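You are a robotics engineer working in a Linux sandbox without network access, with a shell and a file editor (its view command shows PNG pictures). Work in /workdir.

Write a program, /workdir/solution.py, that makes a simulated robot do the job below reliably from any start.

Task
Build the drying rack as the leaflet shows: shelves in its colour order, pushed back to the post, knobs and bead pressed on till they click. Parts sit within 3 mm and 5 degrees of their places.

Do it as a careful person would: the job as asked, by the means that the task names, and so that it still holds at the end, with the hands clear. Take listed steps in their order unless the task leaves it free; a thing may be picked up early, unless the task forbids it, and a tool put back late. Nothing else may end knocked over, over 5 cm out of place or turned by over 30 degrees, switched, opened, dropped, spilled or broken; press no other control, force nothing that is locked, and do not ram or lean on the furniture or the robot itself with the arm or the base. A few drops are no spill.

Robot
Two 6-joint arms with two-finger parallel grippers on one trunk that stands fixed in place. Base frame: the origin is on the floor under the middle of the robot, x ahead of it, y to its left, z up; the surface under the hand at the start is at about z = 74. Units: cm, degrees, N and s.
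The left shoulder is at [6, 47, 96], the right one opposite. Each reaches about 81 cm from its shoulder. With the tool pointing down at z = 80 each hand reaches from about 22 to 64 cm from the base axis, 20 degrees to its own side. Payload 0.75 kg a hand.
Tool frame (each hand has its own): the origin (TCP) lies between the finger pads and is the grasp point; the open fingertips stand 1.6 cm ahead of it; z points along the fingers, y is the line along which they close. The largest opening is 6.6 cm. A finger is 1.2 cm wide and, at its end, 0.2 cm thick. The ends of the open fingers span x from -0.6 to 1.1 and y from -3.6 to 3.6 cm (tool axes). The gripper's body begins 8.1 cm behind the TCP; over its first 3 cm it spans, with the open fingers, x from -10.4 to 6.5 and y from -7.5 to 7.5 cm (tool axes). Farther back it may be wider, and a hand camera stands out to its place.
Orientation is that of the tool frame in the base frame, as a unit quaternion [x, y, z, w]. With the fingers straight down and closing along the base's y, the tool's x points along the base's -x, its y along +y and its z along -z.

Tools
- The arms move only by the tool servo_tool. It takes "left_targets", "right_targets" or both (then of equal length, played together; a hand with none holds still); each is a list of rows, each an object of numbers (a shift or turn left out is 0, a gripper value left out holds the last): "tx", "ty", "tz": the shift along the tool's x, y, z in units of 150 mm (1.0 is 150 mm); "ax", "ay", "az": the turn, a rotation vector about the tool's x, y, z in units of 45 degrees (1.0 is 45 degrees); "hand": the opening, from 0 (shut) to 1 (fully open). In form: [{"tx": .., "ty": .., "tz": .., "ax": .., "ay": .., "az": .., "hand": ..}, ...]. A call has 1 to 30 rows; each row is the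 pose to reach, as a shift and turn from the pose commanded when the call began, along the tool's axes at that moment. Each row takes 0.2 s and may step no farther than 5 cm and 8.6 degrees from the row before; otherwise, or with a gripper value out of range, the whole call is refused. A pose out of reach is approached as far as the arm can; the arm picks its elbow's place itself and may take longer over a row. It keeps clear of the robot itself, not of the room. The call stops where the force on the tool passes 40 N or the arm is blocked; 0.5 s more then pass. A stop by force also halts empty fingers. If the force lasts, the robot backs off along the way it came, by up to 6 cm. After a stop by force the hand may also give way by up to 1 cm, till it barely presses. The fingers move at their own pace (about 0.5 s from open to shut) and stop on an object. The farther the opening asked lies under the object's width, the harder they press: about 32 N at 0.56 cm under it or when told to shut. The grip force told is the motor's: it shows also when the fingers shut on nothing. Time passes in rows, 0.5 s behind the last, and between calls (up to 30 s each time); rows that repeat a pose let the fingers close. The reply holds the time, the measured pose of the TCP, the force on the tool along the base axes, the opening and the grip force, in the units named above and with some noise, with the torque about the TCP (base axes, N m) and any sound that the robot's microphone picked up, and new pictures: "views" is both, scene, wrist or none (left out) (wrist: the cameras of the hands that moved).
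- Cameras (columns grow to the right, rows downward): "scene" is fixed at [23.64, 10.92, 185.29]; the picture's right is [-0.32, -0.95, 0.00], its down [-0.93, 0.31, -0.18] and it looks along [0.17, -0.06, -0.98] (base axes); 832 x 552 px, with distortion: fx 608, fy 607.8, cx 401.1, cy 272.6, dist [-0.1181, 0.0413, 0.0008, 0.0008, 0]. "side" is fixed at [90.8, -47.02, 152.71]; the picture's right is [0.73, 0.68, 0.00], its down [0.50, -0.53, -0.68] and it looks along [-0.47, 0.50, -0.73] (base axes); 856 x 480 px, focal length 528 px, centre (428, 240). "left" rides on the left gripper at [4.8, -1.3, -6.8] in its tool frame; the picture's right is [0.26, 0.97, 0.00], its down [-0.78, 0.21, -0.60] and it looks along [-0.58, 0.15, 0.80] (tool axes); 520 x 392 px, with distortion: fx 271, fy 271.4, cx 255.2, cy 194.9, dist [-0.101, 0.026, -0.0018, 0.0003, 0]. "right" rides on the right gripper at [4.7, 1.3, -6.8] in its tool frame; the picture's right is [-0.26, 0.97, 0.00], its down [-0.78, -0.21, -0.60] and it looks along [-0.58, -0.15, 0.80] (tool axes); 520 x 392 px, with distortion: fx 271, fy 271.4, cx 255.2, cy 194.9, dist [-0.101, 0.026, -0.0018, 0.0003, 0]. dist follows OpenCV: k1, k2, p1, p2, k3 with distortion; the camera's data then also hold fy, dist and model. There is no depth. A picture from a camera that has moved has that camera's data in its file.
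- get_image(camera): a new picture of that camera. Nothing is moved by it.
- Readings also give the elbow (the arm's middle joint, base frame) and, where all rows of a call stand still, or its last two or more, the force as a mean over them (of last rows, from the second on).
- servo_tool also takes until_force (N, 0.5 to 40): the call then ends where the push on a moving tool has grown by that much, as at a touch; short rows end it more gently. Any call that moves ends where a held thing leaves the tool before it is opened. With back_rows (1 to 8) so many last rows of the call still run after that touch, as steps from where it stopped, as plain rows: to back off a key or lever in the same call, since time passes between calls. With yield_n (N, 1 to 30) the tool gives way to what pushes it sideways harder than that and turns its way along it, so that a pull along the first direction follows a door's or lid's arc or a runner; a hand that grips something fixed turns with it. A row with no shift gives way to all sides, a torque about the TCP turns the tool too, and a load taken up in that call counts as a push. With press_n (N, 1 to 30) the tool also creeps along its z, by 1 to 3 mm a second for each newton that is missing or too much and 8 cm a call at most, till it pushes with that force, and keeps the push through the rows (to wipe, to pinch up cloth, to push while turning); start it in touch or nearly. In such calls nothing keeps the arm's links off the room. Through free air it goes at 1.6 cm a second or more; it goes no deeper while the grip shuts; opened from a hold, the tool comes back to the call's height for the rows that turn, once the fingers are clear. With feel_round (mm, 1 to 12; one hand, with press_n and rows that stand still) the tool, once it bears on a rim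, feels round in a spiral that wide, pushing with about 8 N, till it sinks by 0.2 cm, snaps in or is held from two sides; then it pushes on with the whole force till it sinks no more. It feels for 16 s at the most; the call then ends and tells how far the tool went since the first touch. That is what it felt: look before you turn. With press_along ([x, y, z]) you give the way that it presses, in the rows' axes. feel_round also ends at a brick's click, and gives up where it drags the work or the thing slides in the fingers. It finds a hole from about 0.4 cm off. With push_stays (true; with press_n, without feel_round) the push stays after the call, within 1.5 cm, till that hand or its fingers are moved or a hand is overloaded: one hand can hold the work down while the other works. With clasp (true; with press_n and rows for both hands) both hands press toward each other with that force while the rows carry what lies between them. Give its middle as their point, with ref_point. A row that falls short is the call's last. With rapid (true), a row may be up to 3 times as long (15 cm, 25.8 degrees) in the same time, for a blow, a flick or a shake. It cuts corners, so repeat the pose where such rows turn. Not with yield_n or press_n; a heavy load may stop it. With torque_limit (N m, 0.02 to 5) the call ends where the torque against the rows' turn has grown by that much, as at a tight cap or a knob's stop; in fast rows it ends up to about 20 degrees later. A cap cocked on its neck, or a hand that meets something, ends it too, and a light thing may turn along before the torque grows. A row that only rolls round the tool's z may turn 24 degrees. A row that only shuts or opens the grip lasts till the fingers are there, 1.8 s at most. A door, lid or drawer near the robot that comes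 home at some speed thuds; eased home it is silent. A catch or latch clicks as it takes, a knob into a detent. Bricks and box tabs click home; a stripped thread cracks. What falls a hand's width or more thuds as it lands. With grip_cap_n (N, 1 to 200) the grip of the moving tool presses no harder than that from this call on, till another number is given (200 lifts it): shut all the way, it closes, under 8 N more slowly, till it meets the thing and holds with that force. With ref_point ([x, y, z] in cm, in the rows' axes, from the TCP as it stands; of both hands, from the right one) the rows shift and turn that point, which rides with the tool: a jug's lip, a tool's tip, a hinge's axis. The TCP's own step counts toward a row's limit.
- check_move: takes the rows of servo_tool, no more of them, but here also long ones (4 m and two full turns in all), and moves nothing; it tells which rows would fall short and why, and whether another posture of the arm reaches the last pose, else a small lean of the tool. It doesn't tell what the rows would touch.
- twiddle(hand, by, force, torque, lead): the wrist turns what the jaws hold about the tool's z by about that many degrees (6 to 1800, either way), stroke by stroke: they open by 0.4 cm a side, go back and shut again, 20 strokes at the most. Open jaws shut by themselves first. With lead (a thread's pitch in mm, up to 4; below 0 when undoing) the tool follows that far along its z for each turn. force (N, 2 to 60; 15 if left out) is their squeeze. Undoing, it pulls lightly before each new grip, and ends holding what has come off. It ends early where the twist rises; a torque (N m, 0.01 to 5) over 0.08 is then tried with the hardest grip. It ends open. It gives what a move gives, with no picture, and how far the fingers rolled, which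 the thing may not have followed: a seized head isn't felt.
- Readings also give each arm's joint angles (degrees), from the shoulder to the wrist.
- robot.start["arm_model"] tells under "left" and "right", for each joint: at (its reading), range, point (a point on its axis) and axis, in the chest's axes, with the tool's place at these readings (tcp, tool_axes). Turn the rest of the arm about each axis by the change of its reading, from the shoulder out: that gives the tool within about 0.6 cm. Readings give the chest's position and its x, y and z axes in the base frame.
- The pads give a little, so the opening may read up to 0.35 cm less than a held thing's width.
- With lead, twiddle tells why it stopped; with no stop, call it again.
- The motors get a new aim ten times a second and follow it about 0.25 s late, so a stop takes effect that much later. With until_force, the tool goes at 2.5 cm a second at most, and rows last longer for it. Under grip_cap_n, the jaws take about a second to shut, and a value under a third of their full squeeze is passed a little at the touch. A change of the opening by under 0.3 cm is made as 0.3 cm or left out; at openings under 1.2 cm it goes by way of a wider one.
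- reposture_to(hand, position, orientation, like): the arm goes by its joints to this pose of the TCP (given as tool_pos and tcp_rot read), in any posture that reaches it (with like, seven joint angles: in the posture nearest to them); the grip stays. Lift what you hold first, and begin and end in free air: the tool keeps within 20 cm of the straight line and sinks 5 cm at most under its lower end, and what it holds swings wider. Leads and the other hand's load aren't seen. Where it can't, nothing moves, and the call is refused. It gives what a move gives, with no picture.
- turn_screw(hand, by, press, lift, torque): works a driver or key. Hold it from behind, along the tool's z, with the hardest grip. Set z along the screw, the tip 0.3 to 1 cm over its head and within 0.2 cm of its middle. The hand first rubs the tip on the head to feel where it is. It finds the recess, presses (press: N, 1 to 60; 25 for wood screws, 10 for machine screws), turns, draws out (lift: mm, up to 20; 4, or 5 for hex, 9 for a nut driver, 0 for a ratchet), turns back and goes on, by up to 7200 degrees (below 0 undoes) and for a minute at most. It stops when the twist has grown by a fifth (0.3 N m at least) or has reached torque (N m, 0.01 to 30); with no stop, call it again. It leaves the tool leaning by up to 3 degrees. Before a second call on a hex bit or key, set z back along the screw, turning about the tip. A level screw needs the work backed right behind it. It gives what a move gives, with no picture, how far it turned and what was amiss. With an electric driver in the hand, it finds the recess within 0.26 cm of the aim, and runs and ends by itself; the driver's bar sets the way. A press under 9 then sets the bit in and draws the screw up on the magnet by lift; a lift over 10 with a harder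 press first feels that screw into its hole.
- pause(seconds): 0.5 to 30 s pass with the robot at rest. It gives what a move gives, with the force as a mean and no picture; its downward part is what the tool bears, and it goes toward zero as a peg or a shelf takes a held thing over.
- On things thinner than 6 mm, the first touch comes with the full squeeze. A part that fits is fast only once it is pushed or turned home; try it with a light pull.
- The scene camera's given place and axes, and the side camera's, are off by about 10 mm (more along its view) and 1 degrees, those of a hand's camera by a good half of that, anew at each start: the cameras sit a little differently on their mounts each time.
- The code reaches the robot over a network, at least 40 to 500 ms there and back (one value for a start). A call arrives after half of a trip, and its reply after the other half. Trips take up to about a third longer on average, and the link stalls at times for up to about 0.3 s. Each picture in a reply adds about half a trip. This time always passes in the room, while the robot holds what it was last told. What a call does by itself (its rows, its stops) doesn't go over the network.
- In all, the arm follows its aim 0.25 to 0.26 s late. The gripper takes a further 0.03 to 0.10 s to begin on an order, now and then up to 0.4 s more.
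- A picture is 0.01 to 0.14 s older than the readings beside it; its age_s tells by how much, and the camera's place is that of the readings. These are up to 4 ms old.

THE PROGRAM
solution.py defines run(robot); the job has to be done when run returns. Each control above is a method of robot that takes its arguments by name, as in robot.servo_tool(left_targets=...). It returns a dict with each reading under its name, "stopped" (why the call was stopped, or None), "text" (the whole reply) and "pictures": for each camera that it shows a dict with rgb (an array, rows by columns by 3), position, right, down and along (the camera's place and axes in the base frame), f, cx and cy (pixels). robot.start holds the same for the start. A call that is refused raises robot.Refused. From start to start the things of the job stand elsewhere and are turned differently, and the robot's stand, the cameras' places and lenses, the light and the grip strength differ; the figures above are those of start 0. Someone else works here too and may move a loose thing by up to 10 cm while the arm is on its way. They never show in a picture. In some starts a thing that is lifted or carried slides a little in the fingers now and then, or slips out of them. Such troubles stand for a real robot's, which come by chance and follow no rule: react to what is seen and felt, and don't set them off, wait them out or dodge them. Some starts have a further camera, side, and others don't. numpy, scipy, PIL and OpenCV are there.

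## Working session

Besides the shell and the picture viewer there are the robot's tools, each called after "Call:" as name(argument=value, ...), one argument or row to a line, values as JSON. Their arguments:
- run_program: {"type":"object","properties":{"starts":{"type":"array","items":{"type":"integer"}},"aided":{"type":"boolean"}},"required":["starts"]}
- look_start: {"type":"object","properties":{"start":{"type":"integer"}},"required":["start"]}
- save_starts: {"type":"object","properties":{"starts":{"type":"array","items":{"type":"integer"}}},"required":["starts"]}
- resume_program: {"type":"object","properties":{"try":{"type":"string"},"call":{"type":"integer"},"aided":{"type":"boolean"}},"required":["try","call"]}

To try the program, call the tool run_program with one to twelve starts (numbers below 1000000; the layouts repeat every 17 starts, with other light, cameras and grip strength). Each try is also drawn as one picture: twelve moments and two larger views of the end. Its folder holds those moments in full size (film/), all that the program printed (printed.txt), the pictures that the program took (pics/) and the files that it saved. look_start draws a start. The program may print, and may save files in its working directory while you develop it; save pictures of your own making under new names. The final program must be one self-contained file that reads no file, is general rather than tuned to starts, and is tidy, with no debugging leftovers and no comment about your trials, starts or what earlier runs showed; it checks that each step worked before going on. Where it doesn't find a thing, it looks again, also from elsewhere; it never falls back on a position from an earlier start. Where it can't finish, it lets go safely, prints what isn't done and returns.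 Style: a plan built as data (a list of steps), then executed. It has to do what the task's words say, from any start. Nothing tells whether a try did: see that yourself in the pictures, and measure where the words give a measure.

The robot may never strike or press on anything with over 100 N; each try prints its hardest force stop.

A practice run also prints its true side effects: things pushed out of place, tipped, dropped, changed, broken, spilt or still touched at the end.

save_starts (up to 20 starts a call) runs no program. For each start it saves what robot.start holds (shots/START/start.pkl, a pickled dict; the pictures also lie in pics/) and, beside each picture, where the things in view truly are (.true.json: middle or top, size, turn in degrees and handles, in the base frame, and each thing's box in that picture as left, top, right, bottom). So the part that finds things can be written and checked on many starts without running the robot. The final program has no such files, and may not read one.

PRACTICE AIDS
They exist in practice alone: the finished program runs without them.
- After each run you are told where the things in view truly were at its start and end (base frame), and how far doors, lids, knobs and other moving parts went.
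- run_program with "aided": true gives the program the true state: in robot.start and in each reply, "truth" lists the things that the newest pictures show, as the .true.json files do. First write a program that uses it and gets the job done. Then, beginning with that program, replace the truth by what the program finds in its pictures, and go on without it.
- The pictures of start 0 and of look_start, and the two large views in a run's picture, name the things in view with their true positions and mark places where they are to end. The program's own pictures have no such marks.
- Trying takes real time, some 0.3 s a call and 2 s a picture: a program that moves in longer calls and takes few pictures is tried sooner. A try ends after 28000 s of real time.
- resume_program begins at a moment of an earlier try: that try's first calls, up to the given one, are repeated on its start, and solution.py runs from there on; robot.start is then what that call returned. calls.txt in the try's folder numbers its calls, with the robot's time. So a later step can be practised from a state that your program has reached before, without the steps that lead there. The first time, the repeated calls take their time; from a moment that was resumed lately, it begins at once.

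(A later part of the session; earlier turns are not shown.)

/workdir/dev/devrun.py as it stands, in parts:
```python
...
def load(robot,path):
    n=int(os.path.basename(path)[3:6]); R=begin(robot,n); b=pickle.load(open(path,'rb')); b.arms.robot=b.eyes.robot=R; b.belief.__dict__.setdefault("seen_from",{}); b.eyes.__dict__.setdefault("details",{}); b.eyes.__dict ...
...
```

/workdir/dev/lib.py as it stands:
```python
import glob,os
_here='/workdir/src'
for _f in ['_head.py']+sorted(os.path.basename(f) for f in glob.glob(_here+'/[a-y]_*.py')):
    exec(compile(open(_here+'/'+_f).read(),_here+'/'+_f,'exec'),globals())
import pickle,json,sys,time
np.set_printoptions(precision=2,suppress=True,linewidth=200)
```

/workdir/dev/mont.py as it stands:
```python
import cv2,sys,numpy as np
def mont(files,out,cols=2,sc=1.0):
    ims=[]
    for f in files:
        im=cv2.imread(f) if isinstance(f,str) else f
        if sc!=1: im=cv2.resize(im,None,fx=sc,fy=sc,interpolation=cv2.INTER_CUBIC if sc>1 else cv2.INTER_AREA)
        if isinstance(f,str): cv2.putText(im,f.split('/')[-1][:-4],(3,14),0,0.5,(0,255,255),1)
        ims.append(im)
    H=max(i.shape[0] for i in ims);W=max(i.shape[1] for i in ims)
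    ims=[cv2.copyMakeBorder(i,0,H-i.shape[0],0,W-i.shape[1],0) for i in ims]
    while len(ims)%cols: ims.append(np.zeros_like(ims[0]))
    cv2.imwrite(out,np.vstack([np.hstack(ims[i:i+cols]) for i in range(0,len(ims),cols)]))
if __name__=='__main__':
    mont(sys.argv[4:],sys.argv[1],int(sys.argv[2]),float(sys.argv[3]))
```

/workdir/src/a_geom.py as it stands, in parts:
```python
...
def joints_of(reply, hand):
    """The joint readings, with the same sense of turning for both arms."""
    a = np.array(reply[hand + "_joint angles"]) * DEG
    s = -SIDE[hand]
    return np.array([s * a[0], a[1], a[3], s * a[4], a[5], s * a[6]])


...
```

```bash
cd /workdir; cat dev/lg.sh; W=150 bash dev/lg.sh 033_start51 "rod" XXX | sed -n '60,230p' | cut -c1-135
```

```text
# usage: lg.sh run step-regex next-regex [grep -v pattern]
awk "/STEP $2/{f=1;next} /STEP /{f=0} f" /workdir/runs/$1/log.txt | grep -v "${3:- see }" | sed "s/ sd \[.*//; s/  */ /g; s/\[ /[/g; s/ \]/]/g; s/'//g; s/[()]//g; s/, / /g" | cut -c1-${W:-150}
 212 333.7 nose 13.56 [0. -0.02 -0.06] [1.44 0.82 0.23] [3.9 -2.4 3.7]
 213 336.3 nose 13.07 [0. -0.05 -0.04] [2.46 0.09 0.16] [2.6 -0.7 2.1]
 214 336.3 see left yoke sup 0.70 n 74 far 23 sur 1 [0.02 -0.07 -0.11 -0.35 -0.28 -0.11]
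 214 336.3 see left rod sup 0.57 n 179 far 11 sur 2 [-0.08 0.22 0.25 1.04 0.5 -0.22]
 215 336.3 see right yoke sup 0.74 n 235 far 26 sur 1 [-0.06 0. 0.1 -0.25 0.06 0.3]
 215 336.3 see right rod sup 0.83 n 110 far 25 sur 0 [-0.03 -0.08 -0.03 -0.06 0.05 -0.58]
 215 336.3 see right nose sup 0.69 n 27 far 24 sur 46 [0.37 -0.06 -0.05 -0.11 0.06 0.2]
 215 336.3 nose 13.07 [0. 0.03 -0.03] [2.46 0.19 0.33] [2.6 -0.7 2.1]
 216 339.5 nose 8.45 [0. 0.01 -0.21] [0.13 0.35 -0.32] [-8.8 7.5 -2.4]
 217 339.5 see left yoke sup 0.73 n 72 far 20 sur 12 [-0.1 0.47 0.16 -0.1 0.1 -0.29]
 217 339.5 see left rod sup 0.54 n 172 far 11 sur 21 [-0.08 0.23 0.21 0.61 0.44 -0.39]
 217 339.5 see left nose sup 0.29 n 25 far 20 sur 22 [0.03 0.07 -0.08 -1. -0.61 -0.41]
 218 339.5 see right yoke sup 0.71 n 223 far 26 sur 5 [-0.13 0.06 0.08 -0.43 0.28 0.51]
 218 339.5 see right rod sup 0.74 n 110 far 24 sur 7 [-0.06 -0.16 -0.03 -0.05 0.2 -1.3]
 218 339.5 see right nose sup 0.59 n 37 far 25 sur 4 [0. -0.01 0. 0.06 0.02 -0.29]
 218 339.5 nose 9.12 [-0. -0.02 0.14] [-0.12 -1.13 -0.47] [-8.8 7.5 -2.4]
 219 342.2 nose 8.33 [0. -0.03 -0.04] [0.35 0.15 -0.4] [-7.6 8.2 -1.9]
 220 342.2 see left yoke sup 0.69 n 71 far 20 sur 0 [0.04 -0.04 -0.1 -0.38 0.02 -0.31]
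 220 342.2 see left rod sup 0.48 n 182 far 11 sur 63 [-0.07 0.21 0.12 -0.77 -0.19 -0.37]
 220 342.2 see left nose sup 0.21 n 33 far 20 sur 39 [0.04 0.13 -0.12 -1.5 -0.65 -0.49]
 221 342.2 see right yoke sup 0.73 n 234 far 26 sur 3 [-0.03 0.04 0.02 -0.41 0.35 0.6]
 221 342.2 see right rod sup 0.69 n 108 far 24 sur 2 [-0.05 -0.1 -0.02 -0.06 0.09 -0.84]
 221 342.2 see right nose sup 0.49 n 36 far 25 sur 4 [-0. -0.05 -0. 0.03 0.03 -0.34]
 221 342.2 nose 8.37 [-0. -0. 0.07] [0.33 -0.34 -0.42] [-7.6 8.2 -1.9]
 222 345.4 nose 4.12 [0. -0.05 -0.13] [-0.02 0.35 -0.31] [-8.2 10.4 -1.8]
 223 345.4 see left yoke sup 0.50 n 55 far 18 sur 1 [0.02 0. -0.07 -0.4 0.23 0.01]
 223 345.4 see left rod sup 0.51 n 177 far 12 sur 25 [-0.06 0.21 0.18 -0.2 -0.07 -0.43]
 223 345.4 see left nose sup 0.54 n 34 far 20 sur 12 [0.02 0.01 -0.13 -0.95 -0.33 -0.51]
 224 345.4 see right yoke sup 0.70 n 237 far 26 sur 1 [0. -0. 0.02 -0.01 0.12 0.36]
 224 345.4 see right rod sup 0.66 n 105 far 25 sur 21 [-0.35 -0.09 0.08 -0.46 -0.88 0.58]
 224 345.4 see right nose sup 0.65 n 36 far 26 sur 18 [-0.2 -0.01 -0.03 0.11 -0.24 0.12]
 224 345.4 nose 3.80 [-0. -0.05 0.55] [0.88 -3.26 -0.51] [-8.2 10.4 -1.8]
 225 345.4 see left yoke sup 0.60 n 51 far 19 sur 0 [-0. -0.03 -0.01 0.11 0.13 0.04]
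 225 345.4 see left rod sup 0.48 n 188 far 12 sur 31 [-0.02 0.14 -0.16 0.52 0.37 0.33]
 225 345.4 see left mouth sup 0.58 n 67 far 23 sur 4 [0.02 -0.09 -0.04 -0.03 0.04 0.17]
 225 345.4 see left nose sup 0.52 n 36 far 20 sur 21 [-0. 0.09 -0. -0.95 -0.23 -0.02]
 226 345.4 see right yoke sup 0.71 n 237 far 26 sur 1 [-0.03 0.03 0.07 0.04 0.18 0.21]
 226 345.4 see right rod sup 0.68 n 105 far 25 sur 17 [0.02 0.07 -0.01 0.07 -0.33 1.34]
 226 345.4 see right mouth sup 0.60 n 78 far 27 sur 9 [-0.08 0.13 0.01 -0.13 0.09 0.17]
 226 345.4 see right nose sup 0.59 n 36 far 26 sur 22 [0. -0.1 -0.02 0.1 -0.06 0.38]
 226 345.4 nose 3.73 [-0. -0.09 0.69] [0.74 -3.92 -0.7] [-8.2 10.4 -1.8]
 226 345.4 note peck rod 2.5 [0. 0.] mouth [0.02 -0.02 -0.02]
 228 349.4 see left yoke sup 0.68 n 44 far 21 sur 1 [0.05 -0.05 -0.06 0.07 -0.11 -0.11]
 228 349.4 see left rod sup 0.60 n 167 far 12 sur 8 [0. 0.14 -0.15 1.82 0.47 0.45]
 228 349.4 see left nose sup 0.45 n 26 far 19 sur 15 [0.04 0.05 -0.09 -0.59 0.02 -0.24]
 229 349.4 see right yoke sup 0.69 n 237 far 26 sur 1 [-0.02 0.02 0.07 0.23 0.2 0.21]
 229 349.4 see right rod sup 0.68 n 95 far 25 sur 20 [0.03 0.03 -0.01 0.03 -0.22 1.4]
 229 349.4 see right nose sup 0.53 n 31 far 27 sur 13 [0.01 -0.07 -0.01 -0.06 -0.01 0.46]
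 229 349.4 nose 3.00 [0. 0.04 -0.08] [2.17 0.02 -0.12] [-8.6 10.3 -1.7]
 230 351.9 nose 2.06 [0. 0.06 -0.15] [0.25 0.52 -0.25] [-11.7 14.4 -1.6]
 231 351.9 see left yoke sup 0.65 n 44 far 20 sur 1 [-0.03 0.12 0.1 0.07 -0.07 0.1]
 231 351.9 see left rod sup 0.57 n 163 far 11 sur 7 [-0.01 0.09 -0.13 1.56 0.53 0.51]
 232 351.9 see right yoke sup 0.68 n 228 far 26 sur 3 [-0.15 0.1 0.13 -0.22 0.29 0.23]
 232 351.9 see right rod sup 0.75 n 83 far 25 sur 1 [-0. 0.11 0.03 0.06 -0.1 0.83]
 232 351.9 see right nose sup 0.50 n 18 far 27 sur 2 [-0.01 -0.02 -0. -0. -0. 0.3]
 232 351.9 nose 2.38 [0. 0.04 -0.22] [0.5 0.77 -0.28] [-11.7 14.4 -1.6]
 233 356.7 note wiggled
 234 356.7 see left yoke sup 0.76 n 42 far 20 sur 1 [0.04 -0.09 -0.03 0.34 -0.27 0.23]
 234 356.7 see left rod sup 0.53 n 165 far 11 sur 10 [-0.01 0.08 -0.11 1.72 0.66 0.56]
 235 356.7 see right yoke sup 0.65 n 245 far 26 sur 0 [-0.05 0.06 0.09 -0.13 0.28 0.17]
 235 356.7 see right rod sup 0.75 n 82 far 25 sur 2 [0.03 0.08 0.01 0.05 -0.14 1.11]
 235 356.7 see right nose sup 0.50 n 18 far 27 sur 1 [-0.01 -0.03 0. -0.07 0.02 0.36]
 235 356.7 nose 2.40 [0. 0.02 -0.2] [-0.62 0.95 -0.41] [-5.7 7.7 -2.2]
 235 356.7 note peck rod 2.5 [0. 0.] mouth [0.02 -0.01 -0.01]
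 237 360.5 see left yoke sup 0.73 n 38 far 21 sur 3 [0.08 -0.23 -0.12 0.33 -0.05 -0.11]
 237 360.5 see left rod sup 0.61 n 161 far 12 sur 6 [0.02 0.1 -0.11 1.58 0.61 0.57]
 237 360.5 see left nose sup 0.36 n 25 far 20 sur 9 [0.03 0.04 -0.02 -0.3 -0.16 -0.23]
 238 360.5 see right yoke sup 0.70 n 237 far 26 sur 1 [0.07 0.04 0.04 -0.08 0.27 0.1]
 238 360.5 see right rod sup 0.70 n 92 far 25 sur 1 [0.07 0.04 0.01 0.05 0.14 0.84]
 238 360.5 see right nose sup 0.59 n 29 far 27 sur 2 [0.07 -0.04 0.01 -0.11 0.14 0.41]
 238 360.5 nose 2.81 [0. 0.1 -0.11] [0.09 0.19 0.09] [-9.9 9.7 -1.6]
 239 363.2 nose 2.06 [0. 0.07 -0.17] [-0.21 0.48 0.] [-10.7 13.9 -3.0]
 240 363.2 see left yoke sup 0.66 n 43 far 20 sur 2 [-0.05 0.17 0.11 -0.06 -0.18 0.14]
 240 363.2 see left rod sup 0.56 n 164 far 11 sur 8 [-0. 0.07 -0.09 1.47 0.72 0.56]
 241 363.2 see right yoke sup 0.70 n 234 far 26 sur 2 [-0.11 0.08 0.11 -0.27 0.28 0.22]
 241 363.2 see right rod sup 0.77 n 83 far 25 sur 0 [0.02 0.07 0.01 -0.03 -0.04 0.53]
 241 363.2 see right nose sup 0.66 n 18 far 27 sur 0 [-0.01 -0.02 0.01 -0.08 0.04 0.27]
 241 363.2 nose 2.42 [0. 0.11 -0.18] [-0.05 0.65 0.05] [-10.7 13.9 -3.0]
 242 368.0 note wiggled
 243 368.0 see left yoke sup 0.70 n 41 far 20 sur 1 [0.06 -0.09 -0.04 0.25 -0.15 0.26]
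 243 368.0 see left rod sup 0.57 n 153 far 11 sur 7 [0.02 0.08 -0.11 1.62 0.6 0.74]
 244 368.0 see right yoke sup 0.65 n 247 far 26 sur 0 [-0.05 0.06 0.07 -0.2 0.22 0.16]
 244 368.0 see right rod sup 0.82 n 83 far 25 sur 6 [0.01 0.04 0.01 -0.01 -0.11 1.2]
 244 368.0 see right nose sup 0.75 n 18 far 27 sur 1 [-0.01 -0.03 0.02 -0.09 0.07 0.34]
 244 368.0 nose 2.43 [0. 0.05 -0.18] [-0.95 1.09 -0.21] [-7.3 9.4 -4.3]
 244 368.0 note peck rod 2.5 [0. 0.] mouth [0.03 -0.02 -0.01]
 246 371.7 see left yoke sup 0.75 n 40 far 21 sur 9 [0.15 -0.45 -0.23 0.45 0.2 0.21]
 246 371.7 see left rod sup 0.64 n 162 far 12 sur 1 [0.01 0.08 -0.1 1.23 0.57 0.51]
 246 371.7 see left nose sup 0.42 n 24 far 20 sur 30 [-0.02 0.09 0.03 -0.54 -0.51 -0.3]
 247 371.7 see right yoke sup 0.73 n 220 far 26 sur 4 [0.15 0.04 0. -0.74 0.34 0.17]
 247 371.7 see right rod sup 0.75 n 96 far 25 sur 0 [-0. 0.03 0.09 0.07 0.37 0.81]
 247 371.7 see right nose sup 0.60 n 29 far 27 sur 2 [0.06 -0.03 0.02 -0.19 0.17 0.44]
 247 371.7 nose 2.45 [-0. 0.1 -0.05] [0.01 0.19 0.] [-8.8 10.0 -3.7]
 249 375.5 see left yoke sup 0.76 n 62 far 19 sur 5 [0.1 -0.31 -0.15 -0.11 -0.34 -0.04]
 249 375.5 see left rod sup 0.62 n 173 far 12 sur 4 [0.02 0.07 -0.11 0.89 0.42 0.46]
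 249 375.5 see left nose sup 0.44 n 34 far 20 sur 13 [0.02 0.07 -0.04 -0.57 -0.61 -0.34]
 250 375.5 see right yoke sup 0.75 n 220 far 26 sur 4 [-0.07 0.1 0.07 -0.94 0.41 0.24]
 250 375.5 see right rod sup 0.80 n 103 far 25 sur 7 [0.04 0.02 -0. 0.01 -0.14 0.96]
 250 375.5 see right nose sup 0.65 n 37 far 26 sur 5 [0.04 -0.02 -0.01 -0.22 -0.01 0.51]
 250 375.5 nose 2.86 [-0. 0.01 0.16] [-0.98 -0.6 -0.19] [-8.7 9.6 -2.6]
 251 378.1 nose 1.85 [-0. -0.01 0.05] [0.06 -0.03 0.11] [-9.3 10.6 -3.0]
 252 378.1 see left yoke sup 0.69 n 43 far 21 sur 5 [-0.11 0.26 0.15 -0.3 -0.12 -0.01]
 252 378.1 see left rod sup 0.65 n 161 far 12 sur 2 [0.01 0.07 -0.08 1.45 0.54 0.52]
 252 378.1 see left nose sup 0.41 n 24 far 20 sur 20 [-0. 0.05 0.07 -0.12 -0.09 -0.14]
 253 378.1 see right yoke sup 0.72 n 221 far 26 sur 3 [-0.14 0.13 0.09 -0.69 0.3 0.]
 253 378.1 see right rod sup 0.72 n 88 far 25 sur 1 [0.07 0.05 0.01 0.06 0.15 0.55]
 253 378.1 see right nose sup 0.56 n 26 far 27 sur 2 [0.06 -0.05 0.02 -0.08 0.09 0.29]
 253 378.1 nose 2.37 [-0. 0. 0.02] [-0.04 0.11 0.01] [-9.3 10.6 -3.0]
 254 382.9 note wiggled
 255 382.9 see left yoke sup 0.80 n 50 far 19 sur 8 [0.09 -0.46 -0.23 -0.3 -0.09 -0.1]
 255 382.9 see left rod sup 0.62 n 164 far 12 sur 13 [0.01 0.08 -0.11 0.56 0.13 0.39]
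 255 382.9 see left nose sup 0.58 n 24 far 20 sur 27 [-0.02 -0.04 0.07 0.4 0.11 0.24]
 256 382.9 see right yoke sup 0.78 n 208 far 26 sur 1 [-0. 0.08 0.03 -0.76 0.26 -0.16]
 256 382.9 see right rod sup 0.79 n 89 far 25 sur 4 [-0.03 0.05 -0. -0.04 -0.37 0.65]
 256 382.9 see right nose sup 0.62 n 25 far 27 sur 14 [-0.07 -0.02 -0. -0.05 -0.03 0.2]
 256 382.9 nose 1.63 [0. -0.12 0.12] [-0.23 -0.41 -0.15] [-4.1 4.6 -2.6]
 257 385.5 nose 0.84 [0. 0.02 -0.05] [0.1 0.32 0.1] [-8.7 12.0 -2.8]
 258 385.5 see left yoke sup 0.74 n 64 far 17 sur 11 [-0.16 0.51 0.31 -0.2 -0.14 -0.06]
 258 385.5 see left rod sup 0.61 n 152 far 11 sur 3 [0.01 0.03 -0.12 1.11 0.54 0.32]
 259 385.5 see right yoke sup 0.73 n 217 far 26 sur 1 [0. 0.1 0.02 -0.69 0.38 -0.03]
 259 385.5 see right rod sup 0.73 n 84 far 25 sur 1 [0.01 0.04 0.01 -0.02 0.02 0.09]
 259 385.5 see right nose sup 0.75 n 16 far 27 sur 2 [-0. -0.02 0.02 -0.02 0.05 0.14]
 259 385.5 nose 1.47 [-0. 0.03 -0.02] [0.07 0.13 0.01] [-8.7 12.0 -2.8]
 260 388.0 nose 0.92 [0. 0.04 -0.09] [-0.3 0.54 -0.09] [-12.6 15.7 -1.8]
 261 388.0 see left yoke sup 0.70 n 72 far 16 sur 6 [-0.13 0.38 0.23 -0.06 -0.12 0.07]
 261 388.0 see left rod sup 0.62 n 152 far 11 sur 2 [0. 0.03 -0.12 1.11 0.44 0.31]
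 262 388.0 see right yoke sup 0.68 n 230 far 26 sur 3 [0.01 0.1 0.05 -0.68 0.36 0.23]
 262 388.0 see right rod sup 0.74 n 85 far 25 sur 2 [-0. 0.05 0. -0.05 -0.06 -0.02]
 262 388.0 see right nose sup 0.69 n 16 far 28 sur 3 [-0.02 -0.02 0. -0.01 -0.01 0.07]
 262 388.0 nose 1.38 [-0. 0.07 -0.06] [-0.21 0.23 -0.09] [-12.6 15.7 -1.8]
 263 392.9 note wiggled
 264 392.9 see left yoke sup 0.73 n 70 far 16 sur 2 [0.04 -0.07 -0.06 0.08 -0.24 0.1]
 264 392.9 see left rod sup 0.60 n 164 far 11 sur 6 [-0.01 0.03 -0.13 1.3 0.63 0.18]
 265 392.9 see right yoke sup 0.67 n 240 far 26 sur 1 [0. 0.08 0.04 -0.6 0.23 0.15]
 265 392.9 see right rod sup 0.72 n 88 far 25 sur 1 [-0.01 0.03 0. 0.02 -0.05 0.37]
 265 392.9 see right nose sup 0.65 n 17 far 28 sur 2 [-0.01 -0.02 0.01 -0. 0.01 0.1]
 265 392.9 nose 1.38 [-0. 0.05 -0.05] [-0.39 0.5 0.01] [-3.4 4.7 -0.4]
 266 395.8 nose 0.69 [-0. 0.07 0.04] [0.27 0.62 0.03] [-12.7 16.5 -0.3]
 267 395.8 see left yoke sup 0.71 n 70 far 16 sur 20 [-0.13 0.56 0.25 0.67 -0.09 0.19]
 267 395.8 see left rod sup 0.59 n 131 far 12 sur 11 [0.04 -0.01 0.06 0.43 -0.08 0.32]
 268 395.8 see right yoke sup 0.67 n 226 far 26 sur 26 [0.12 0.13 0.06 -0.47 0.14 0.77]
 268 395.8 see right rod sup 0.64 n 89 far 26 sur 2 [-0.02 0.06 -0.01 -0.04 -0.25 0.34]
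 268 395.8 see right nose sup 0.57 n 20 far 28 sur 6 [-0.04 -0.04 0. 0.03 0.01 -0.12]
 268 395.8 nose 1.31 [-0. 0.06 -0.01] [0.11 -0.41 0.17] [-12.7 16.5 -0.3]
 269 400.6 note wiggled
 270 400.6 see left yoke sup 0.72 n 73 far 16 sur 2 [0.03 -0.03 -0.07 0.6 -0.13 -0.02]
 270 400.6 see left rod sup 0.60 n 134 far 12 sur 6 [0.03 -0.03 0.07 0.47 0.04 0.16]
 271 400.6 see right yoke sup 0.68 n 223 far 26 sur 22 [0.12 0.09 0.06 0.13 -0.08 0.43]
 271 400.6 see right rod sup 0.65 n 87 far 26 sur 4 [0.07 0.06 0.02 0.1 0.46 0.82]
 271 400.6 see right nose sup 0.53 n 23 far 28 sur 11 [0.08 -0.07 0.03 -0.01 0.26 0.31]
 271 400.6 nose 1.32 [-0. 0.06 0.05] [1.65 0.2 0.01] [-2.7 2.9 -2.6]
 272 403.4 nose 0.33 [-0. 0.09 -0.09] [0.13 0.46 0.03] [-12.5 16.7 -4.3]
 273 403.4 see left yoke sup 0.83 n 88 far 14 sur 2 [-0.01 0.15 0.13 0.02 -0.2 -0.13]
 273 403.4 see left rod sup 0.62 n 169 far 11 sur 1 [0.01 0.05 -0.13 0.99 0.4 0.31]
 274 403.4 see right yoke sup 0.68 n 221 far 26 sur 2 [-0. 0.04 0.06 -0.05 0.02 0.14]
 274 403.4 see right rod sup 0.66 n 80 far 26 sur 3 [0.01 0.06 -0.02 -0.12 -0.16 -0.32]
 274 403.4 nose 0.51 [-0. 0.08 0.02] [0.28 0.1 0.03] [-12.5 16.7 -4.3]
 277 406.9 see left yoke sup 0.46 n 354 far 16 sur 27 [0.19 -0.26 -0.01 -1.34 1.32 0.86]
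 277 406.9 see left rod sup 0.50 n 167 far 14 sur 6 [0.14 -0.4 0.04 0.79 -0.18 0.53]
 278 406.9 see right yoke sup 0.39 n 348 far 26 sur 102 [-0.21 -0.18 0.08 -0.35 1.03 -0.81]
 278 406.9 see right rod sup 0.30 n 128 far 25 sur 47 [-0.29 -0.48 0.04 0.46 -0.17 0.82]
 278 406.9 seat rod [-0.85 0.08 -0.02 0.24 -0.01 -0.38]
 280 410.8 see left rod sup 0.23 n 72 far 16 sur 20 [0.28 0.3 0.19 0.78 -1.39 0.79]
 284 417.5 miss poke [-0.01 -0.02 -0.03]
 287 420.7 see left yoke sup 0.40 n 135 far 18 sur 16 [-0.07 -0.53 -0.27 -0.14 -0.01 -0.1]
 287 420.7 see left rod sup 0.15 n 65 far 16 sur 1 [-0.02 -0.11 -0.27 -0.02 0.33 -0.14]
 287 420.7 seat rod [0.13 0.08 0.01 0.15 0.04 -0.44]
```

```bash
cd /workdir; ls runs/033_start51/ov | tr '\n' ' ' | cut -c1-2500; python dev/mont.py v/m.jpg 2 0.9 runs/033_start51/ov/253_right.jpg runs/033_start51/ov/274_right.jpg runs/033_start51/ov/273_left.jpg runs/033_start51/ov/278_right.jpg
```

```text
003_scene.jpg 005_left.jpg 008_right.jpg 010_scene.jpg 012_left.jpg 023_left.jpg 028_left.jpg 030_left.jpg 037_left.jpg 042_left.jpg 044_left.jpg 051_left.jpg 054_left.jpg 055_right.jpg 057_left.jpg 058_right.jpg 060_left.jpg 061_right.jpg 063_left.jpg 064_right.jpg 066_left.jpg 067_right.jpg 070_left.jpg 071_right.jpg 073_right.jpg 083_right.jpg 085_right.jpg 088_right.jpg 089_left.jpg 091_right.jpg 092_left.jpg 094_right.jpg 095_left.jpg 098_right.jpg 099_left.jpg 101_right.jpg 102_left.jpg 104_right.jpg 105_left.jpg 107_right.jpg 108_left.jpg 111_right.jpg 112_left.jpg 114_left.jpg 120_left.jpg 123_left.jpg 124_right.jpg 126_left.jpg 127_right.jpg 130_left.jpg 131_right.jpg 133_left.jpg 134_right.jpg 137_left.jpg 138_right.jpg 140_left.jpg 141_right.jpg 143_left.jpg 144_right.jpg 146_left.jpg 147_right.jpg 150_left.jpg 151_right.jpg 153_right.jpg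 161_right.jpg 164_right.jpg 165_left.jpg 167_right.jpg 168_left.jpg 170_right.jpg 171_left.jpg 173_right.jpg 174_left.jpg 176_right.jpg 177_left.jpg 180_right.jpg 181_left.jpg 183_left.jpg 190_left.jpg 193_left.jpg 194_right.jpg 196_left.jpg 197_right.jpg 199_left.jpg 200_right.jpg 202_left.jpg 203_right.jpg 205_left.jpg 206_right.jpg 208_left.jpg 209_right.jpg 211_left.jpg 212_right.jpg 214_left.jpg 215_right.jpg 217_left.jpg 218_right.jpg 220_left.jpg 221_right.jpg 223_left.jpg 224_right.jpg 225_left.jpg 226_right.jpg 228_left.jpg 229_right.jpg 231_left.jpg 232_right.jpg 234_left.jpg 235_right.jpg 237_left.jpg 238_right.jpg 240_left.jpg 241_right.jpg 243_left.jpg 244_right.jpg 246_left.jpg 247_right.jpg 249_left.jpg 250_right.jpg 252_left.jpg 253_right.jpg 255_left.jpg 256_right.jpg 258_left.jpg 259_right.jpg 261_left.jpg 262_right.jpg 264_left.jpg 265_right.jpg 267_left.jpg 268_right.jpg 270_left.jpg 271_right.jpg 273_left.jpg 274_right.jpg 277_left.jpg 278_right.jpg 280_left.jpg 287_left.jpg 289_right.jpg 294_scene.jpg 299_right.jpg 301_right.jpg 303_right.jpg 311_right.jpg 314_right.jpg 315_left.jpg 317_right.jpg 318_left.jpg 320_left.jpg 327_right.jpg 329_right.jpg 331_right.jpg 337_right.jpg hole_299_101.png hole_301_097.png 
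```

View /workdir/v/m.jpg

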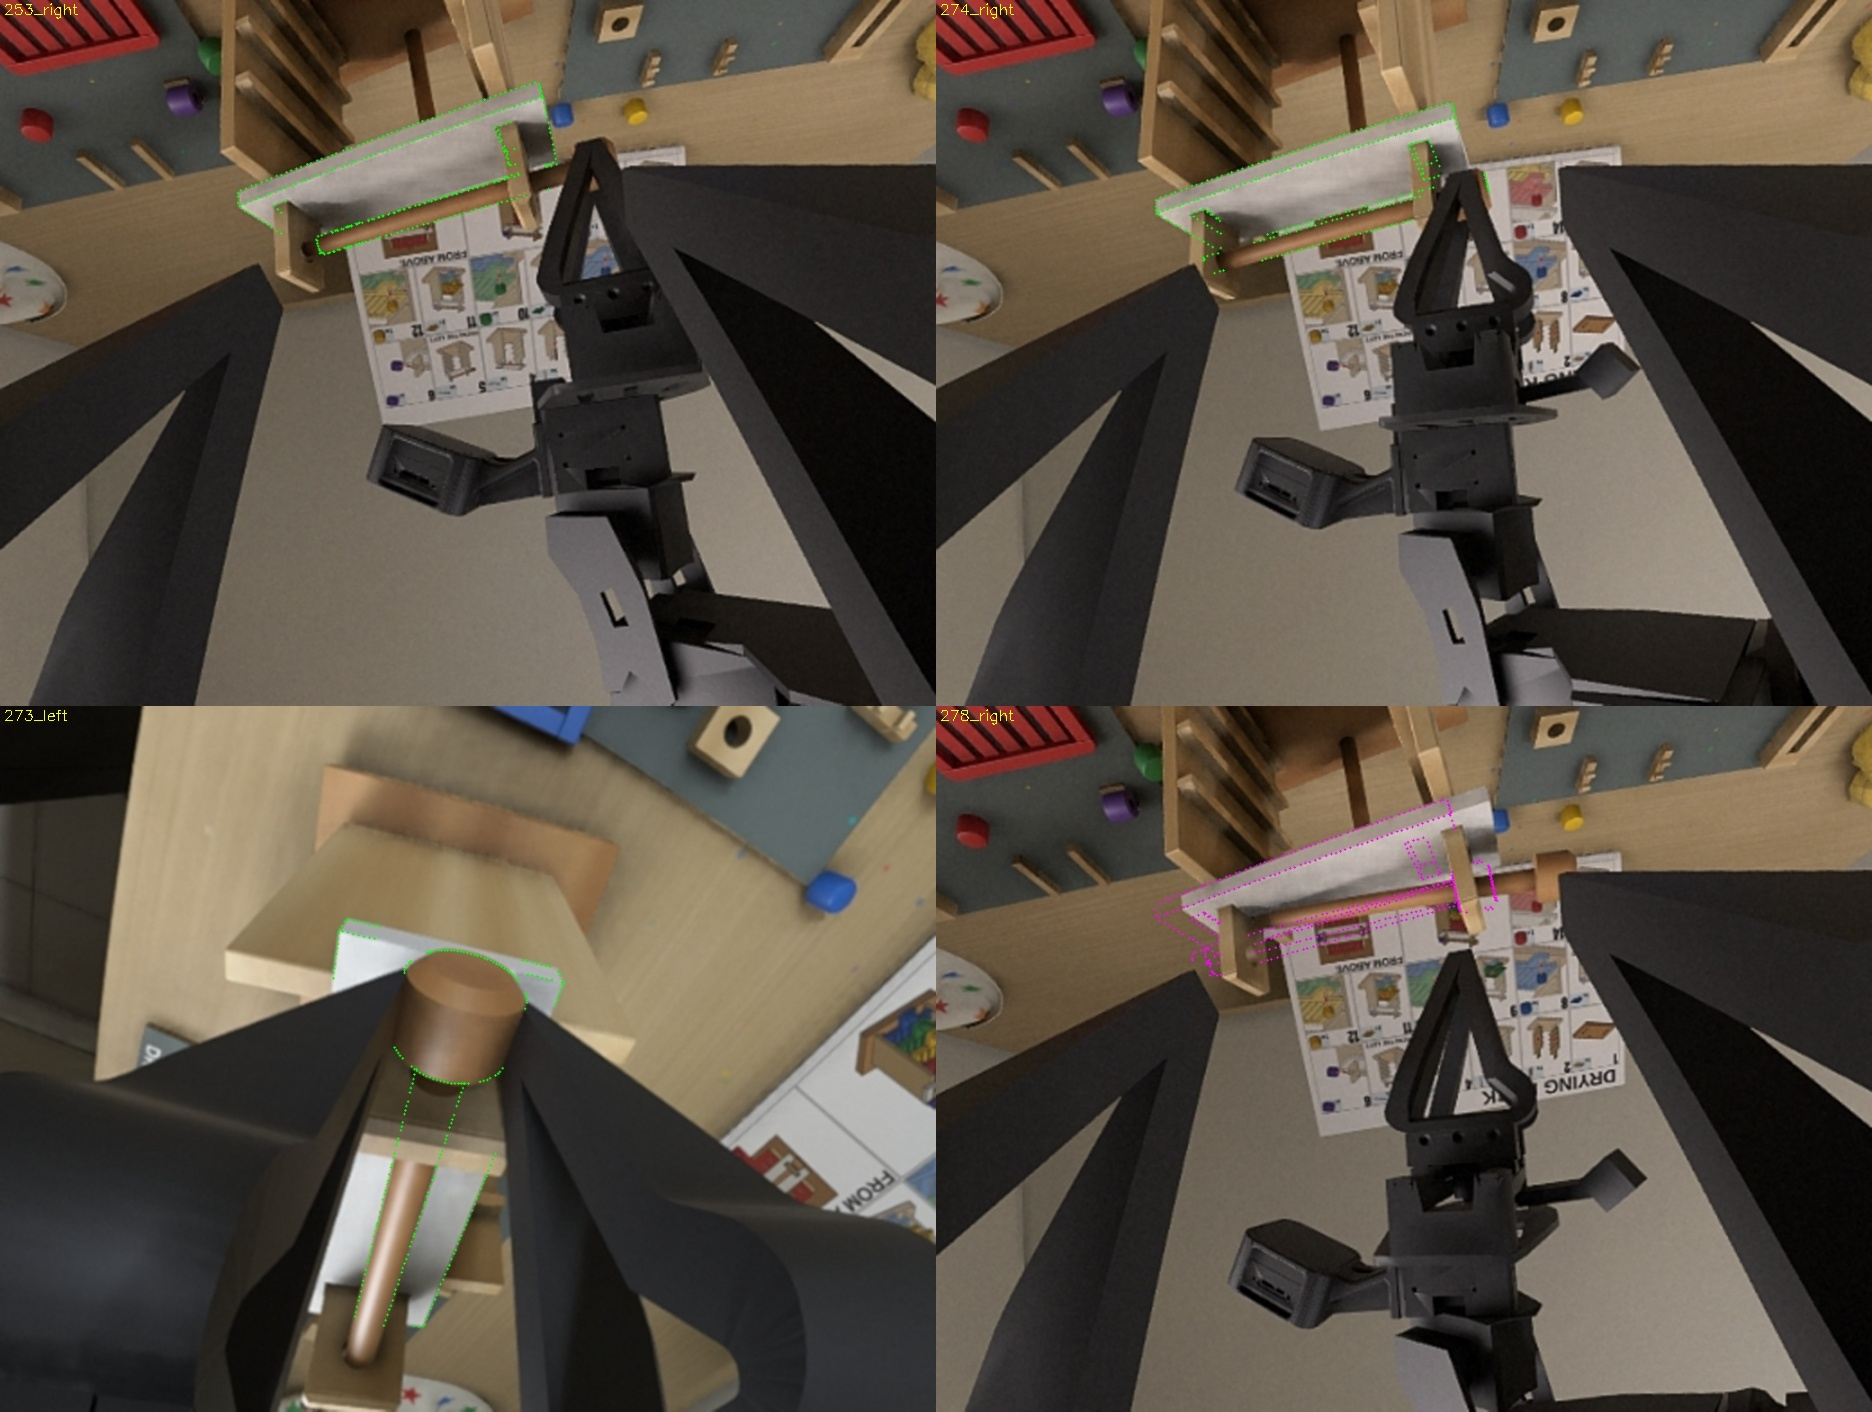

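```bash
cd /workdir; for r in 033_start53 033_start60 027_start15 027_start9 027_start0; do echo == $r; W=100 bash dev/lg.sh $r "rod" | awk '/peck rod 2.5/{f=1} f' | cut -c1-90 | awk '{if($1==last) next; last=$1; print}' | head -24; done
```

```text
== 033_start53
 238 420.6 note peck rod 2.5 [0. 0.] mouth [0.08 -0.04 -0.04]
 241 425.8 nose 3.18 [0. 0.03 -0.17] [0.24 0.67 0.] [-7.4 8.5 -1.4]
 242 429.2 nose 1.91 [0. -0.02 -0.05] [0.37 0.01 0.11] [-7.5 6.8 -1.9]
 244 429.2 nose 1.28 [0. 0.01 -0.02] [0.25 0.14 0.13] [-7.5 6.8 -1.9]
 245 432.5 nose 0.79 [0. 0.02 -0.06] [1.73 -0.05 -0.09] [4.5 -4.3 3.4]
 247 432.5 nose 0.65 [-0. 0.04 0.03] [1.98 -0.05 -0.04] [4.5 -4.3 3.4]
 251 437.6 seat rod [-0.59 0.01 -0.03 1.84 0.39 0.]
 258 450.2 miss poke [0.01 -0.03 0.12]
 261 453.9 seat rod [-0.1 0. -0.04 1.88 0.5 -0.05]
== 033_start60
 211 329.9 note peck rod 2.5 [0. 0.] mouth [0.11 -0.01 0.01]
 214 333.9 nose 3.12 [-0. 0.04 0.09] [-0.03 -0.62 0.01] [-9.6 9.6 -0.6]
 215 336.5 nose 1.88 [0. 0.06 -0.1] [0.38 0.13 0.08] [-8.8 10.4 -2.4]
 217 336.5 nose 1.84 [0. 0.03 -0.05] [0.3 0.08 0.1] [-8.8 10.4 -2.4]
 218 339.1 nose 0.79 [0. 0.04 -0.15] [0.24 0.36 0.02] [-9.2 12.1 -1.5]
 220 339.1 nose 0.77 [0. -0.04 -0.13] [0.25 0.44 -0.23] [-9.2 12.1 -1.5]
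 224 342.7 seat rod [-0.82 0.01 -0.04 0.2 0.37 -0.17]
 230 353.1 miss poke [-0.07 -0.01 -0.02]
 233 356.4 seat rod [-0.16 0.01 -0.05 0.22 0.57 -0.32]
== 027_start15
 302 445.1 note peck rod 2.5 [0. 0.] mouth [0. 0. -0.01]
 305 448.6 nose 3.77 [0. 0.05 -0.05] [0.32 0.14 0.26] [-8.3 7.2 -1.2]
 306 451.7 nose 1.98 [0. 0.03 -0.17] [0.32 0.35 0.02] [-9.0 9.1 -1.3]
 308 451.7 nose 2.00 [0. -0. -0.08] [0.06 0.2 -0.13] [-9.0 9.1 -1.3]
 309 454.1 nose 1.01 [0. 0.04 -0.2] [0.15 0.57 -0.23] [-10.0 12.2 -0.1]
 311 454.1 nose 1.22 [0. -0. -0.09] [0.04 0.37 -0.23] [-10.0 12.2 -0.1]
 312 458.7 note wiggled
 314 458.7 nose 0.11 [-0. -0.07 0.05] [-0.14 -0.34 -0.12] [4.1 -3.6 3.0]
 318 462.2 seat rod [-0.2 -0.04 -0.04 0.05 0.28 0.15]
== 027_start9
 234 356.8 note peck rod 2.5 [0. 0.] mouth [0.06 -0.02 -0.03]
 237 360.1 nose 3.47 [0. 0.08 -0.1] [0.65 0.23 0.2] [-7.9 7.8 -0.6]
 238 363.1 nose 1.93 [0. 0.04 -0.1] [0.36 0.31 -0.17] [-9.2 9.6 -1.1]
 240 363.1 nose 2.00 [0. 0.01 -0.13] [0.42 0.37 -0.11] [-9.2 9.6 -1.1]
 241 365.5 nose 0.86 [0. 0.07 -0.12] [0.12 0.39 0.04] [-9.0 9.1 -0.7]
 243 365.5 nose 0.85 [0. 0.02 -0.07] [0.37 0.13 -0.04] [-9.0 9.1 -0.7]
 247 369.1 seat rod [-0.9 0.01 -0.06 0.25 0.33 -0.06]
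 253 378.4 miss poke [-0.04 -0.02 -0.19]
 256 381.8 seat rod [-0.16 0.01 -0.06 0.35 0.47 -0.24]
== 027_start0
 250 505.8 note peck rod 2.5 [0. 0.] mouth [0.04 -0.02 -0.01]
 253 511.9 nose 3.81 [-0. -0.04 0.13] [-0.1 -0.72 -0.31] [-10.1 10.2 -0.9]
 254 516.4 nose 1.88 [0. -0. -0.08] [0.14 0.13 0.04] [-10.1 11.1 -2.5]
 256 516.4 nose 1.85 [-0. 0.04 -0.] [0.23 -0.16 0.21] [-10.1 11.1 -2.5]
 257 520.2 nose 0.72 [0. -0.02 -0.06] [-0.06 0.14 -0.05] [-11.4 13.9 -2.2]
 259 520.2 nose 0.86 [-0. 0.03 -0.03] [-0.47 0.16 0.06] [-11.4 13.9 -2.2]
 263 525.4 seat rod [-0.89 -0.01 -0.01 -0.54 0.51 0.3]
 269 538.5 miss poke [-0.01 -0.05 0.09]
 272 542.4 seat rod [-0.14 0.01 -0.03 -0.42 0.22 0.06]
```

```bash
cd /workdir; ls runs/033_start66 | head -30; grep -h "   !" runs/*/log.txt | sed 's/^ *[0-9]* *[0-9.]* *//' | cut -c1-150 | sed 's/[0-9.]\+/N/g' | sort | uniq -c | sort -rn | head -20; grep -l "thud" runs/*/log.txt; ls runs | wc -l
```

```text
calls.pkl
calls.txt
ck_000_survey.pkl
ck_009_leaflet.pkl
ck_010_base.pkl
ck_044_left_panel.pkl
ck_075_right_panel.pkl
ck_113_post.pkl
film
film.png
log.txt
ov
pics
printed.txt
solution.py
     26 ! servo_tool None {'left hand out of reach, approached as far as the arm can': 'row N (row N: the arm would meet the other arm; short by N cm and N
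     24 ! pause None {'stops so far': 'N, the hardest at N N'}
     23 ! servo_tool None {'stops so far': 'N, the hardest at N N'}
     18 ! servo_tool None {'left hand out of reach, approached as far as the arm can': "row N (row N: the arm would meet the robot's body; short by N cm and
     11 ! servo_tool None {'left hand out of reach, approached as far as the arm can': 'row N (row N: joint N at its end (N is at the shoulder); short by N 
     10 ! servo_tool None {'heard': 'snap'}
     10 ! get_image None {'taken': ''}
      7 ! servo_tool None {'right hand out of reach, approached as far as the arm can': 'row N (row N: the arm would meet the other arm; short by N cm and N
      3 ! servo_tool stopped in row N (right hand): the force on the tool passed its limit at N N (the readings are from after the stop); the commanded pose 
      3 ! servo_tool stopped in row N (left hand): the force on the tool passed its limit at N N (the readings are from after the stop); the commanded pose i
      2 ! servo_tool None {'heard': 'thud'}
      1 ! servo_tool stopped in row N (left hand): the arm was blocked (arm near the other arm); the commanded pose is now the measured one {'left hand out of
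      1 ! servo_tool None {'left hand out of reach, approached as far as the arm can': 'row N (row N: joint N at its end (N is at the shoulder); short by N
runs/021_start6/log.txt
runs/033_start51/log.txt
67
```

```bash
cd /workdir; W=150 bash dev/lg.sh 033_start66 "post" XXX | head -70 | cut -c1-125
```

```text
 113 217.4 note choice post left cost 1.1 grip 5 stops 2
 115 224.3 see left post sup 0.79 n 117 far 16 sur 2 [0.07 0.18 0.22 -1.27 -0.17 -0.01]
 121 232.3 miss take [0.1 -0.05 0.27]
 123 234.6 note grip post 1.05 for 1.19 force 33.5
 125 236.5 see left post sup 0.85 n 123 far 13 sur 0 [-0. 0. 0. -0.19 -0.09 -0.09]
 128 246.7 see left base sup 0.57 n 526 far 20 sur 1 [-0.06 0.07 0.04 0.09 0.02 -0.09]
 128 246.7 see left post sup 0.64 n 117 far 14 sur 3 [0.01 0.02 0.11 -0.05 -0. 0.]
 128 246.7 see left mouth sup 0.98 n 31 far 23 sur 0 [-0. 0.02 0.05 0. -0.03 0.01]
 128 246.7 see left nose sup 0.29 n 41 far 19 sur 13 [-0.23 0.05 0.05 -0.49 -0.62 -0.85]
 129 246.7 see right base sup 0.61 n 603 far 16 sur 1 [-0.01 -0.06 0. -0.09 0.01 0.08]
 129 246.7 see right post sup 0.93 n 115 far 21 sur 3 [-0.08 -0.05 0.05 0.32 0.33 -0.33]
 129 246.7 see right mouth sup 0.90 n 41 far 26 sur 2 [-0.04 -0.02 0.06 -0.03 0.04 0.]
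 129 246.7 see right nose sup 0.92 n 41 far 24 sur 3 [-0.09 -0.05 0.07 0.15 -0.14 -0.16]
 129 246.7 nose 4.54 [-0.14 0.13 -0.] [0.2 -0.12 0.21] [-11.3 10.6 -0.7]
 129 246.7 note peck post 1.8 [0. 0.] mouth [0.02 0.02 0.02]
 131 250.7 see left base sup 0.58 n 490 far 19 sur 0 [0.02 -0.01 0.01 0.07 0.11 0.06]
 131 250.7 see left post sup 0.61 n 118 far 14 sur 2 [-0.04 -0.05 0.01 0.42 -0.08 -0.19]
 131 250.7 see left nose sup 0.39 n 41 far 19 sur 15 [-0.21 -0.04 -0.12 0.06 -0.33 -0.52]
 132 250.7 see right base sup 0.62 n 601 far 16 sur 0 [0.02 0.02 -0.02 -0.07 0.06 0.08]
 132 250.7 see right post sup 0.84 n 105 far 22 sur 2 [-0.08 -0.07 0.04 0.21 0.24 -0.22]
 132 250.7 see right nose sup 0.78 n 41 far 24 sur 2 [-0.13 -0.05 0.05 0.1 -0.02 -0.11]
 132 250.7 nose 2.87 [0.27 -0.16 0.] [-0.99 -0.43 -0.09] [10.3 -9.3 1.5]
 134 254.3 see left base sup 0.56 n 465 far 18 sur 0 [0.02 0.01 -0.01 -0. 0.06 0.05]
 134 254.3 see left post sup 0.65 n 114 far 13 sur 162 [0.09 1. 0.98 -6.51 0.65 0.21]
 134 254.3 see left nose sup 0.36 n 41 far 20 sur 10 [0.06 -0.21 -0.33 1.47 0.45 0.17]
 135 254.3 see right base sup 0.63 n 598 far 16 sur 0 [0.01 0.02 -0.01 -0.12 0.04 0.09]
 135 254.3 see right post sup 0.83 n 98 far 22 sur 92 [-0.41 1.26 0.23 -2.94 -1.61 5.22]
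 135 254.3 see right nose sup 0.24 n 41 far 25 sur 30 [-0.44 0.06 -0.08 -0.78 -0.17 -0.53]
 135 254.3 nose 2.09 [1.14 0.19 0.] [0.93 -6.13 0.43] [12.6 -11.1 1.4]
 135 254.3 TROUBLE out of the left arms reach
 137 257.4 TROUBLE out of the left arms reach
 139 259.3 TROUBLE out of the left arms reach
 141 261.2 TROUBLE out of the left arms reach
 143 263.1 TROUBLE out of the left arms reach
 145 265.0 TROUBLE out of the left arms reach
 147 266.9 TROUBLE out of the left arms reach
 149 268.8 TROUBLE out of the left arms reach
 149 268.8 GIVE UP
```

```bash
cd /workdir; grep -h "site\|choice" runs/033_start*/log.txt | cut -c1-100; cat > dev/t40.py <<'E'
from devrun import *
C=pickle.load(open('/workdir/runs/033_start66/calls.pkl','rb'))
for n,k,kw,r in C:
    if 126<n<138 and k=='servo_tool': print(n,len(kw.get('left_targets',[])),r['left_tool_pos'],joints_of(r,'left')/DEG,r['left_grip_width'],r['left_gripper_force'],r['left_contact_force'])
E
python dev/t40.py; cat dev/ed.py; cat dev/fake.py dev/t13.py
```

```text
  10   27.8   note site cost 81.4
  10   27.8   note site [42.    1.5  -1.43]
  42   97.6   note choice left panel left cost 0.0 grip 11 stops 2
  71  137.2   note choice right panel right cost 0.1 grip 13 stops 2
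 112  191.9   note choice post left cost 0.3 grip 5 stops 2
 151  247.4   note choice yoke right cost 1.1 grip 48 stops 2
 181  291.2   note choice rod left cost 0.0 grip 5 stops 2
 287  420.7   note choice bead right cost 0.3 grip 4 stops 2
 301  448.1   note choice bead right cost 0.4 grip 4 stops 2
  10   26.8   note site cost 81.7
  10   26.8   note site [42.    3.   -1.57]
  41  103.0   note choice left panel left cost 0.0 grip 11 stops 2
  77  165.1   note choice right panel right cost 0.2 grip 15 stops 2
 116  229.4   note choice post left cost 0.5 grip 5 stops 2
 160  303.4   note choice yoke right cost 1.1 grip 48 stops 2
 199  365.8   note choice rod left cost 0.0 grip 5 stops 2
 261  453.9   note choice bead right cost 0.8 grip 6 stops 2
  10   26.7   note site cost 63.5
  10   26.7   note site [42.    0.   -1.43]
  42   97.6   note choice left panel left cost 0.1 grip 13 stops 2
  72  140.8   note choice right panel right cost 0.1 grip 13 stops 2
 104  186.7   note choice post left cost 1.1 grip 5 stops 2
 130  225.4   note choice yoke right cost 0.4 grip 5 stops 2
 168  276.9   note choice rod left cost 0.1 grip 5 stops 2
 233  356.4   note choice bead right cost 0.7 grip 6 stops 2
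  10   28.3   note site cost 62.4
  10   28.3   note site [42.    0.   -1.43]
  44  109.0   note choice left panel left cost 0.1 grip 13 stops 2
  75  156.9   note choice right panel right cost 0.1 grip 13 stops 2
 113  217.4   note choice post left cost 1.1 grip 5 stops 2
127 17 [47.91, 1.12, 93.2] [-44.2  53.9  29.5 -10.7  83.5  39. ] 1.05 33.1 [-11.3, 10.6, -0.7]
130 9 [47.9, 0.77, 91.44] [-44.4  54.4  31.9 -11.   80.6  39.3] 1.05 33.3 [10.3, -9.3, 1.5]
133 8 [47.82, 0.97, 90.45] [-44.6  53.5  35.4 -10.   78.3  39.2] 1.05 33.3 [12.6, -11.1, 1.4]
136 0 [47.82, 0.97, 90.45] [-44.6  53.5  35.4 -10.   78.3  39.2] 1.05 33.5 [4.3, -4.3, -0.9]
137 1 [47.82, 0.97, 90.45] [-44.6  53.5  35.4 -10.   78.3  39.2] 1.05 33.3 [4.6, -4.6, -1.7]
def sub(p,*pairs):
    p='/workdir/src/'+p; s=open(p).read()
    for a,b in pairs:
        assert a in s,(p,a); s=s.replace(a,b)
    open(p,'w').write(s)
def between(p,a,b,new):
    p='/workdir/src/'+p; s=open(p).read(); i=s.index(a); j=s.index(b,i) if b else len(s)
    open(p,'w').write(s[:i]+new+s[j:])
"""A kinematic stand-in for the robot, to try the planning."""
import devrun
from devrun import *
class Fake:
    class Refused(Exception): pass
    def __init__(s,layout):
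        s.start=pickle.load(open(f'/workdir/shots/{layout}/start.pkl','rb')); s.t=0; s.b=None
        s.q={h:inverse(h,tool_of(s.start,h),joints_of(s.start,h)) for h in SIDE}; s.cmd={h:forward(h,s.q[h]) for h in SIDE}; s.w={h:6.6 for h in SIDE}; s.width=None
    def reply(s):
        r={'time':s.t,'stopped':None,'pictures':{}}
        for h in SIDE:
            T=forward(h,s.q[h]); a=s.q[h]/DEG; g=-SIDE[h]
            r.update({h+'_tool_pos':T[:3,3],h+'_tcp_rot':Rotation.from_matrix(T[:3,:3]).as_quat(),h+'_joint angles':[g*a[0],a[1],0,a[2],g*a[3],a[4],g*a[5]],h+'_grip_width':s.w[h],h+'_gripper_force':0,h+'_contact_force':[0,0,0]})
        return r
    def servo_tool(s,rapid=False,**kw):
        for h in SIDE:
            rows=kw.get(h+'_targets')
            if not rows: continue
            assert len(rows)<=30; C=s.cmd[h]; last=C
            for r in rows:
                T=C@pose(np.array([r.get(k,0) for k in('tx','ty','tz')])*15,rot(np.array([r.get(k,0) for k in('ax','ay','az')])*45*DEG))
                cm,an=gap(last,T); assert cm<(15 if rapid else 5) and an<(25.8 if rapid else 8.6)*DEG,(cm,an/DEG); last=T
                qc=inverse(h,T,s.q[h])
                if qc is None: log('FAKE out of reach',h); continue
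                s.q[h]=np.clip(s.q[h],qc-PLAY,qc+PLAY)
                if 'hand' in r: s.w[h]=r['hand']*6.6 if r['hand']>0 else s.width
            s.cmd[h]=last; n=len(rows)
        s.t+=0.2*n+0.75; return s.reply()
    def get_image(s,camera): s.t+=0.4; return s.reply()
def make(layout):
    F=Fake(layout); R=begin(F); lib.find_mount=lambda h,s:(CAMERA_MOUNT[h],1)
    b=Worker(R); init_from_truth(b,layout); b.fixed=[FURNITURE]; b.examine=lambda n:None; b.read_leaflet=lambda:COLOURS; b.take_order()
    def look(cam,*names): R.get_image(camera=cam); return set(names)
    b.eyes.look=look; take=b.pinch
    def t(hold): F.width=hold.grip.width; return take(hold)
    b.pinch=t; devrun.save=lambda *a:None
    return b
from fake import *
import re
os.makedirs('/tmp/fk',exist_ok=True); os.chdir('/tmp/fk')
for layout in map(int,sys.argv[1:]):
    t0=time.time(); b=make(layout)
    if 'red knob' not in b.belief.local: b.belief.put('red knob',flat(30,-55,74.9,0),spread(.1,1))
    for i,c in enumerate(COLOURS): b.seats[c+' shelf']=shelf_seat(i); b.seats[c+' knob']=knob_seat(c)
    def press(name,points,most,course=None):
        if name in b.holds: b.along(b.holds[name],[0.2,0])
        if most==30 or name not in ('bead','red knob','blue knob'): b.arms.clicks+=1
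    b.press=press
    steps(b,PLAN[2:]); L=open('log.txt').read().split('\n')
    N=[l[l.index('note')+5:] for l in L if 'note' in l]
    B=b.belief.pose('base')
    print(layout,'%.0fs'%(time.time()-t0),'site %.0f %.0f %.0f'%(*B[:2,3],yaw_of(B)/DEG+90),[n[5:] for n in N if n.startswith('site cost')],[re.sub(r' grip \d+| stops 2|choice |cost ','',n) for n in N if n.startswith('choice') and (float(n.split('cost ')[1].split()[0])>2 or 'stops 2' not in n)],[l[12:] for l in L if 'TROUBLE' in l or 'Error' in l][:2],[l for l in L if 'FAKE' in l][:1],flush=True)
```

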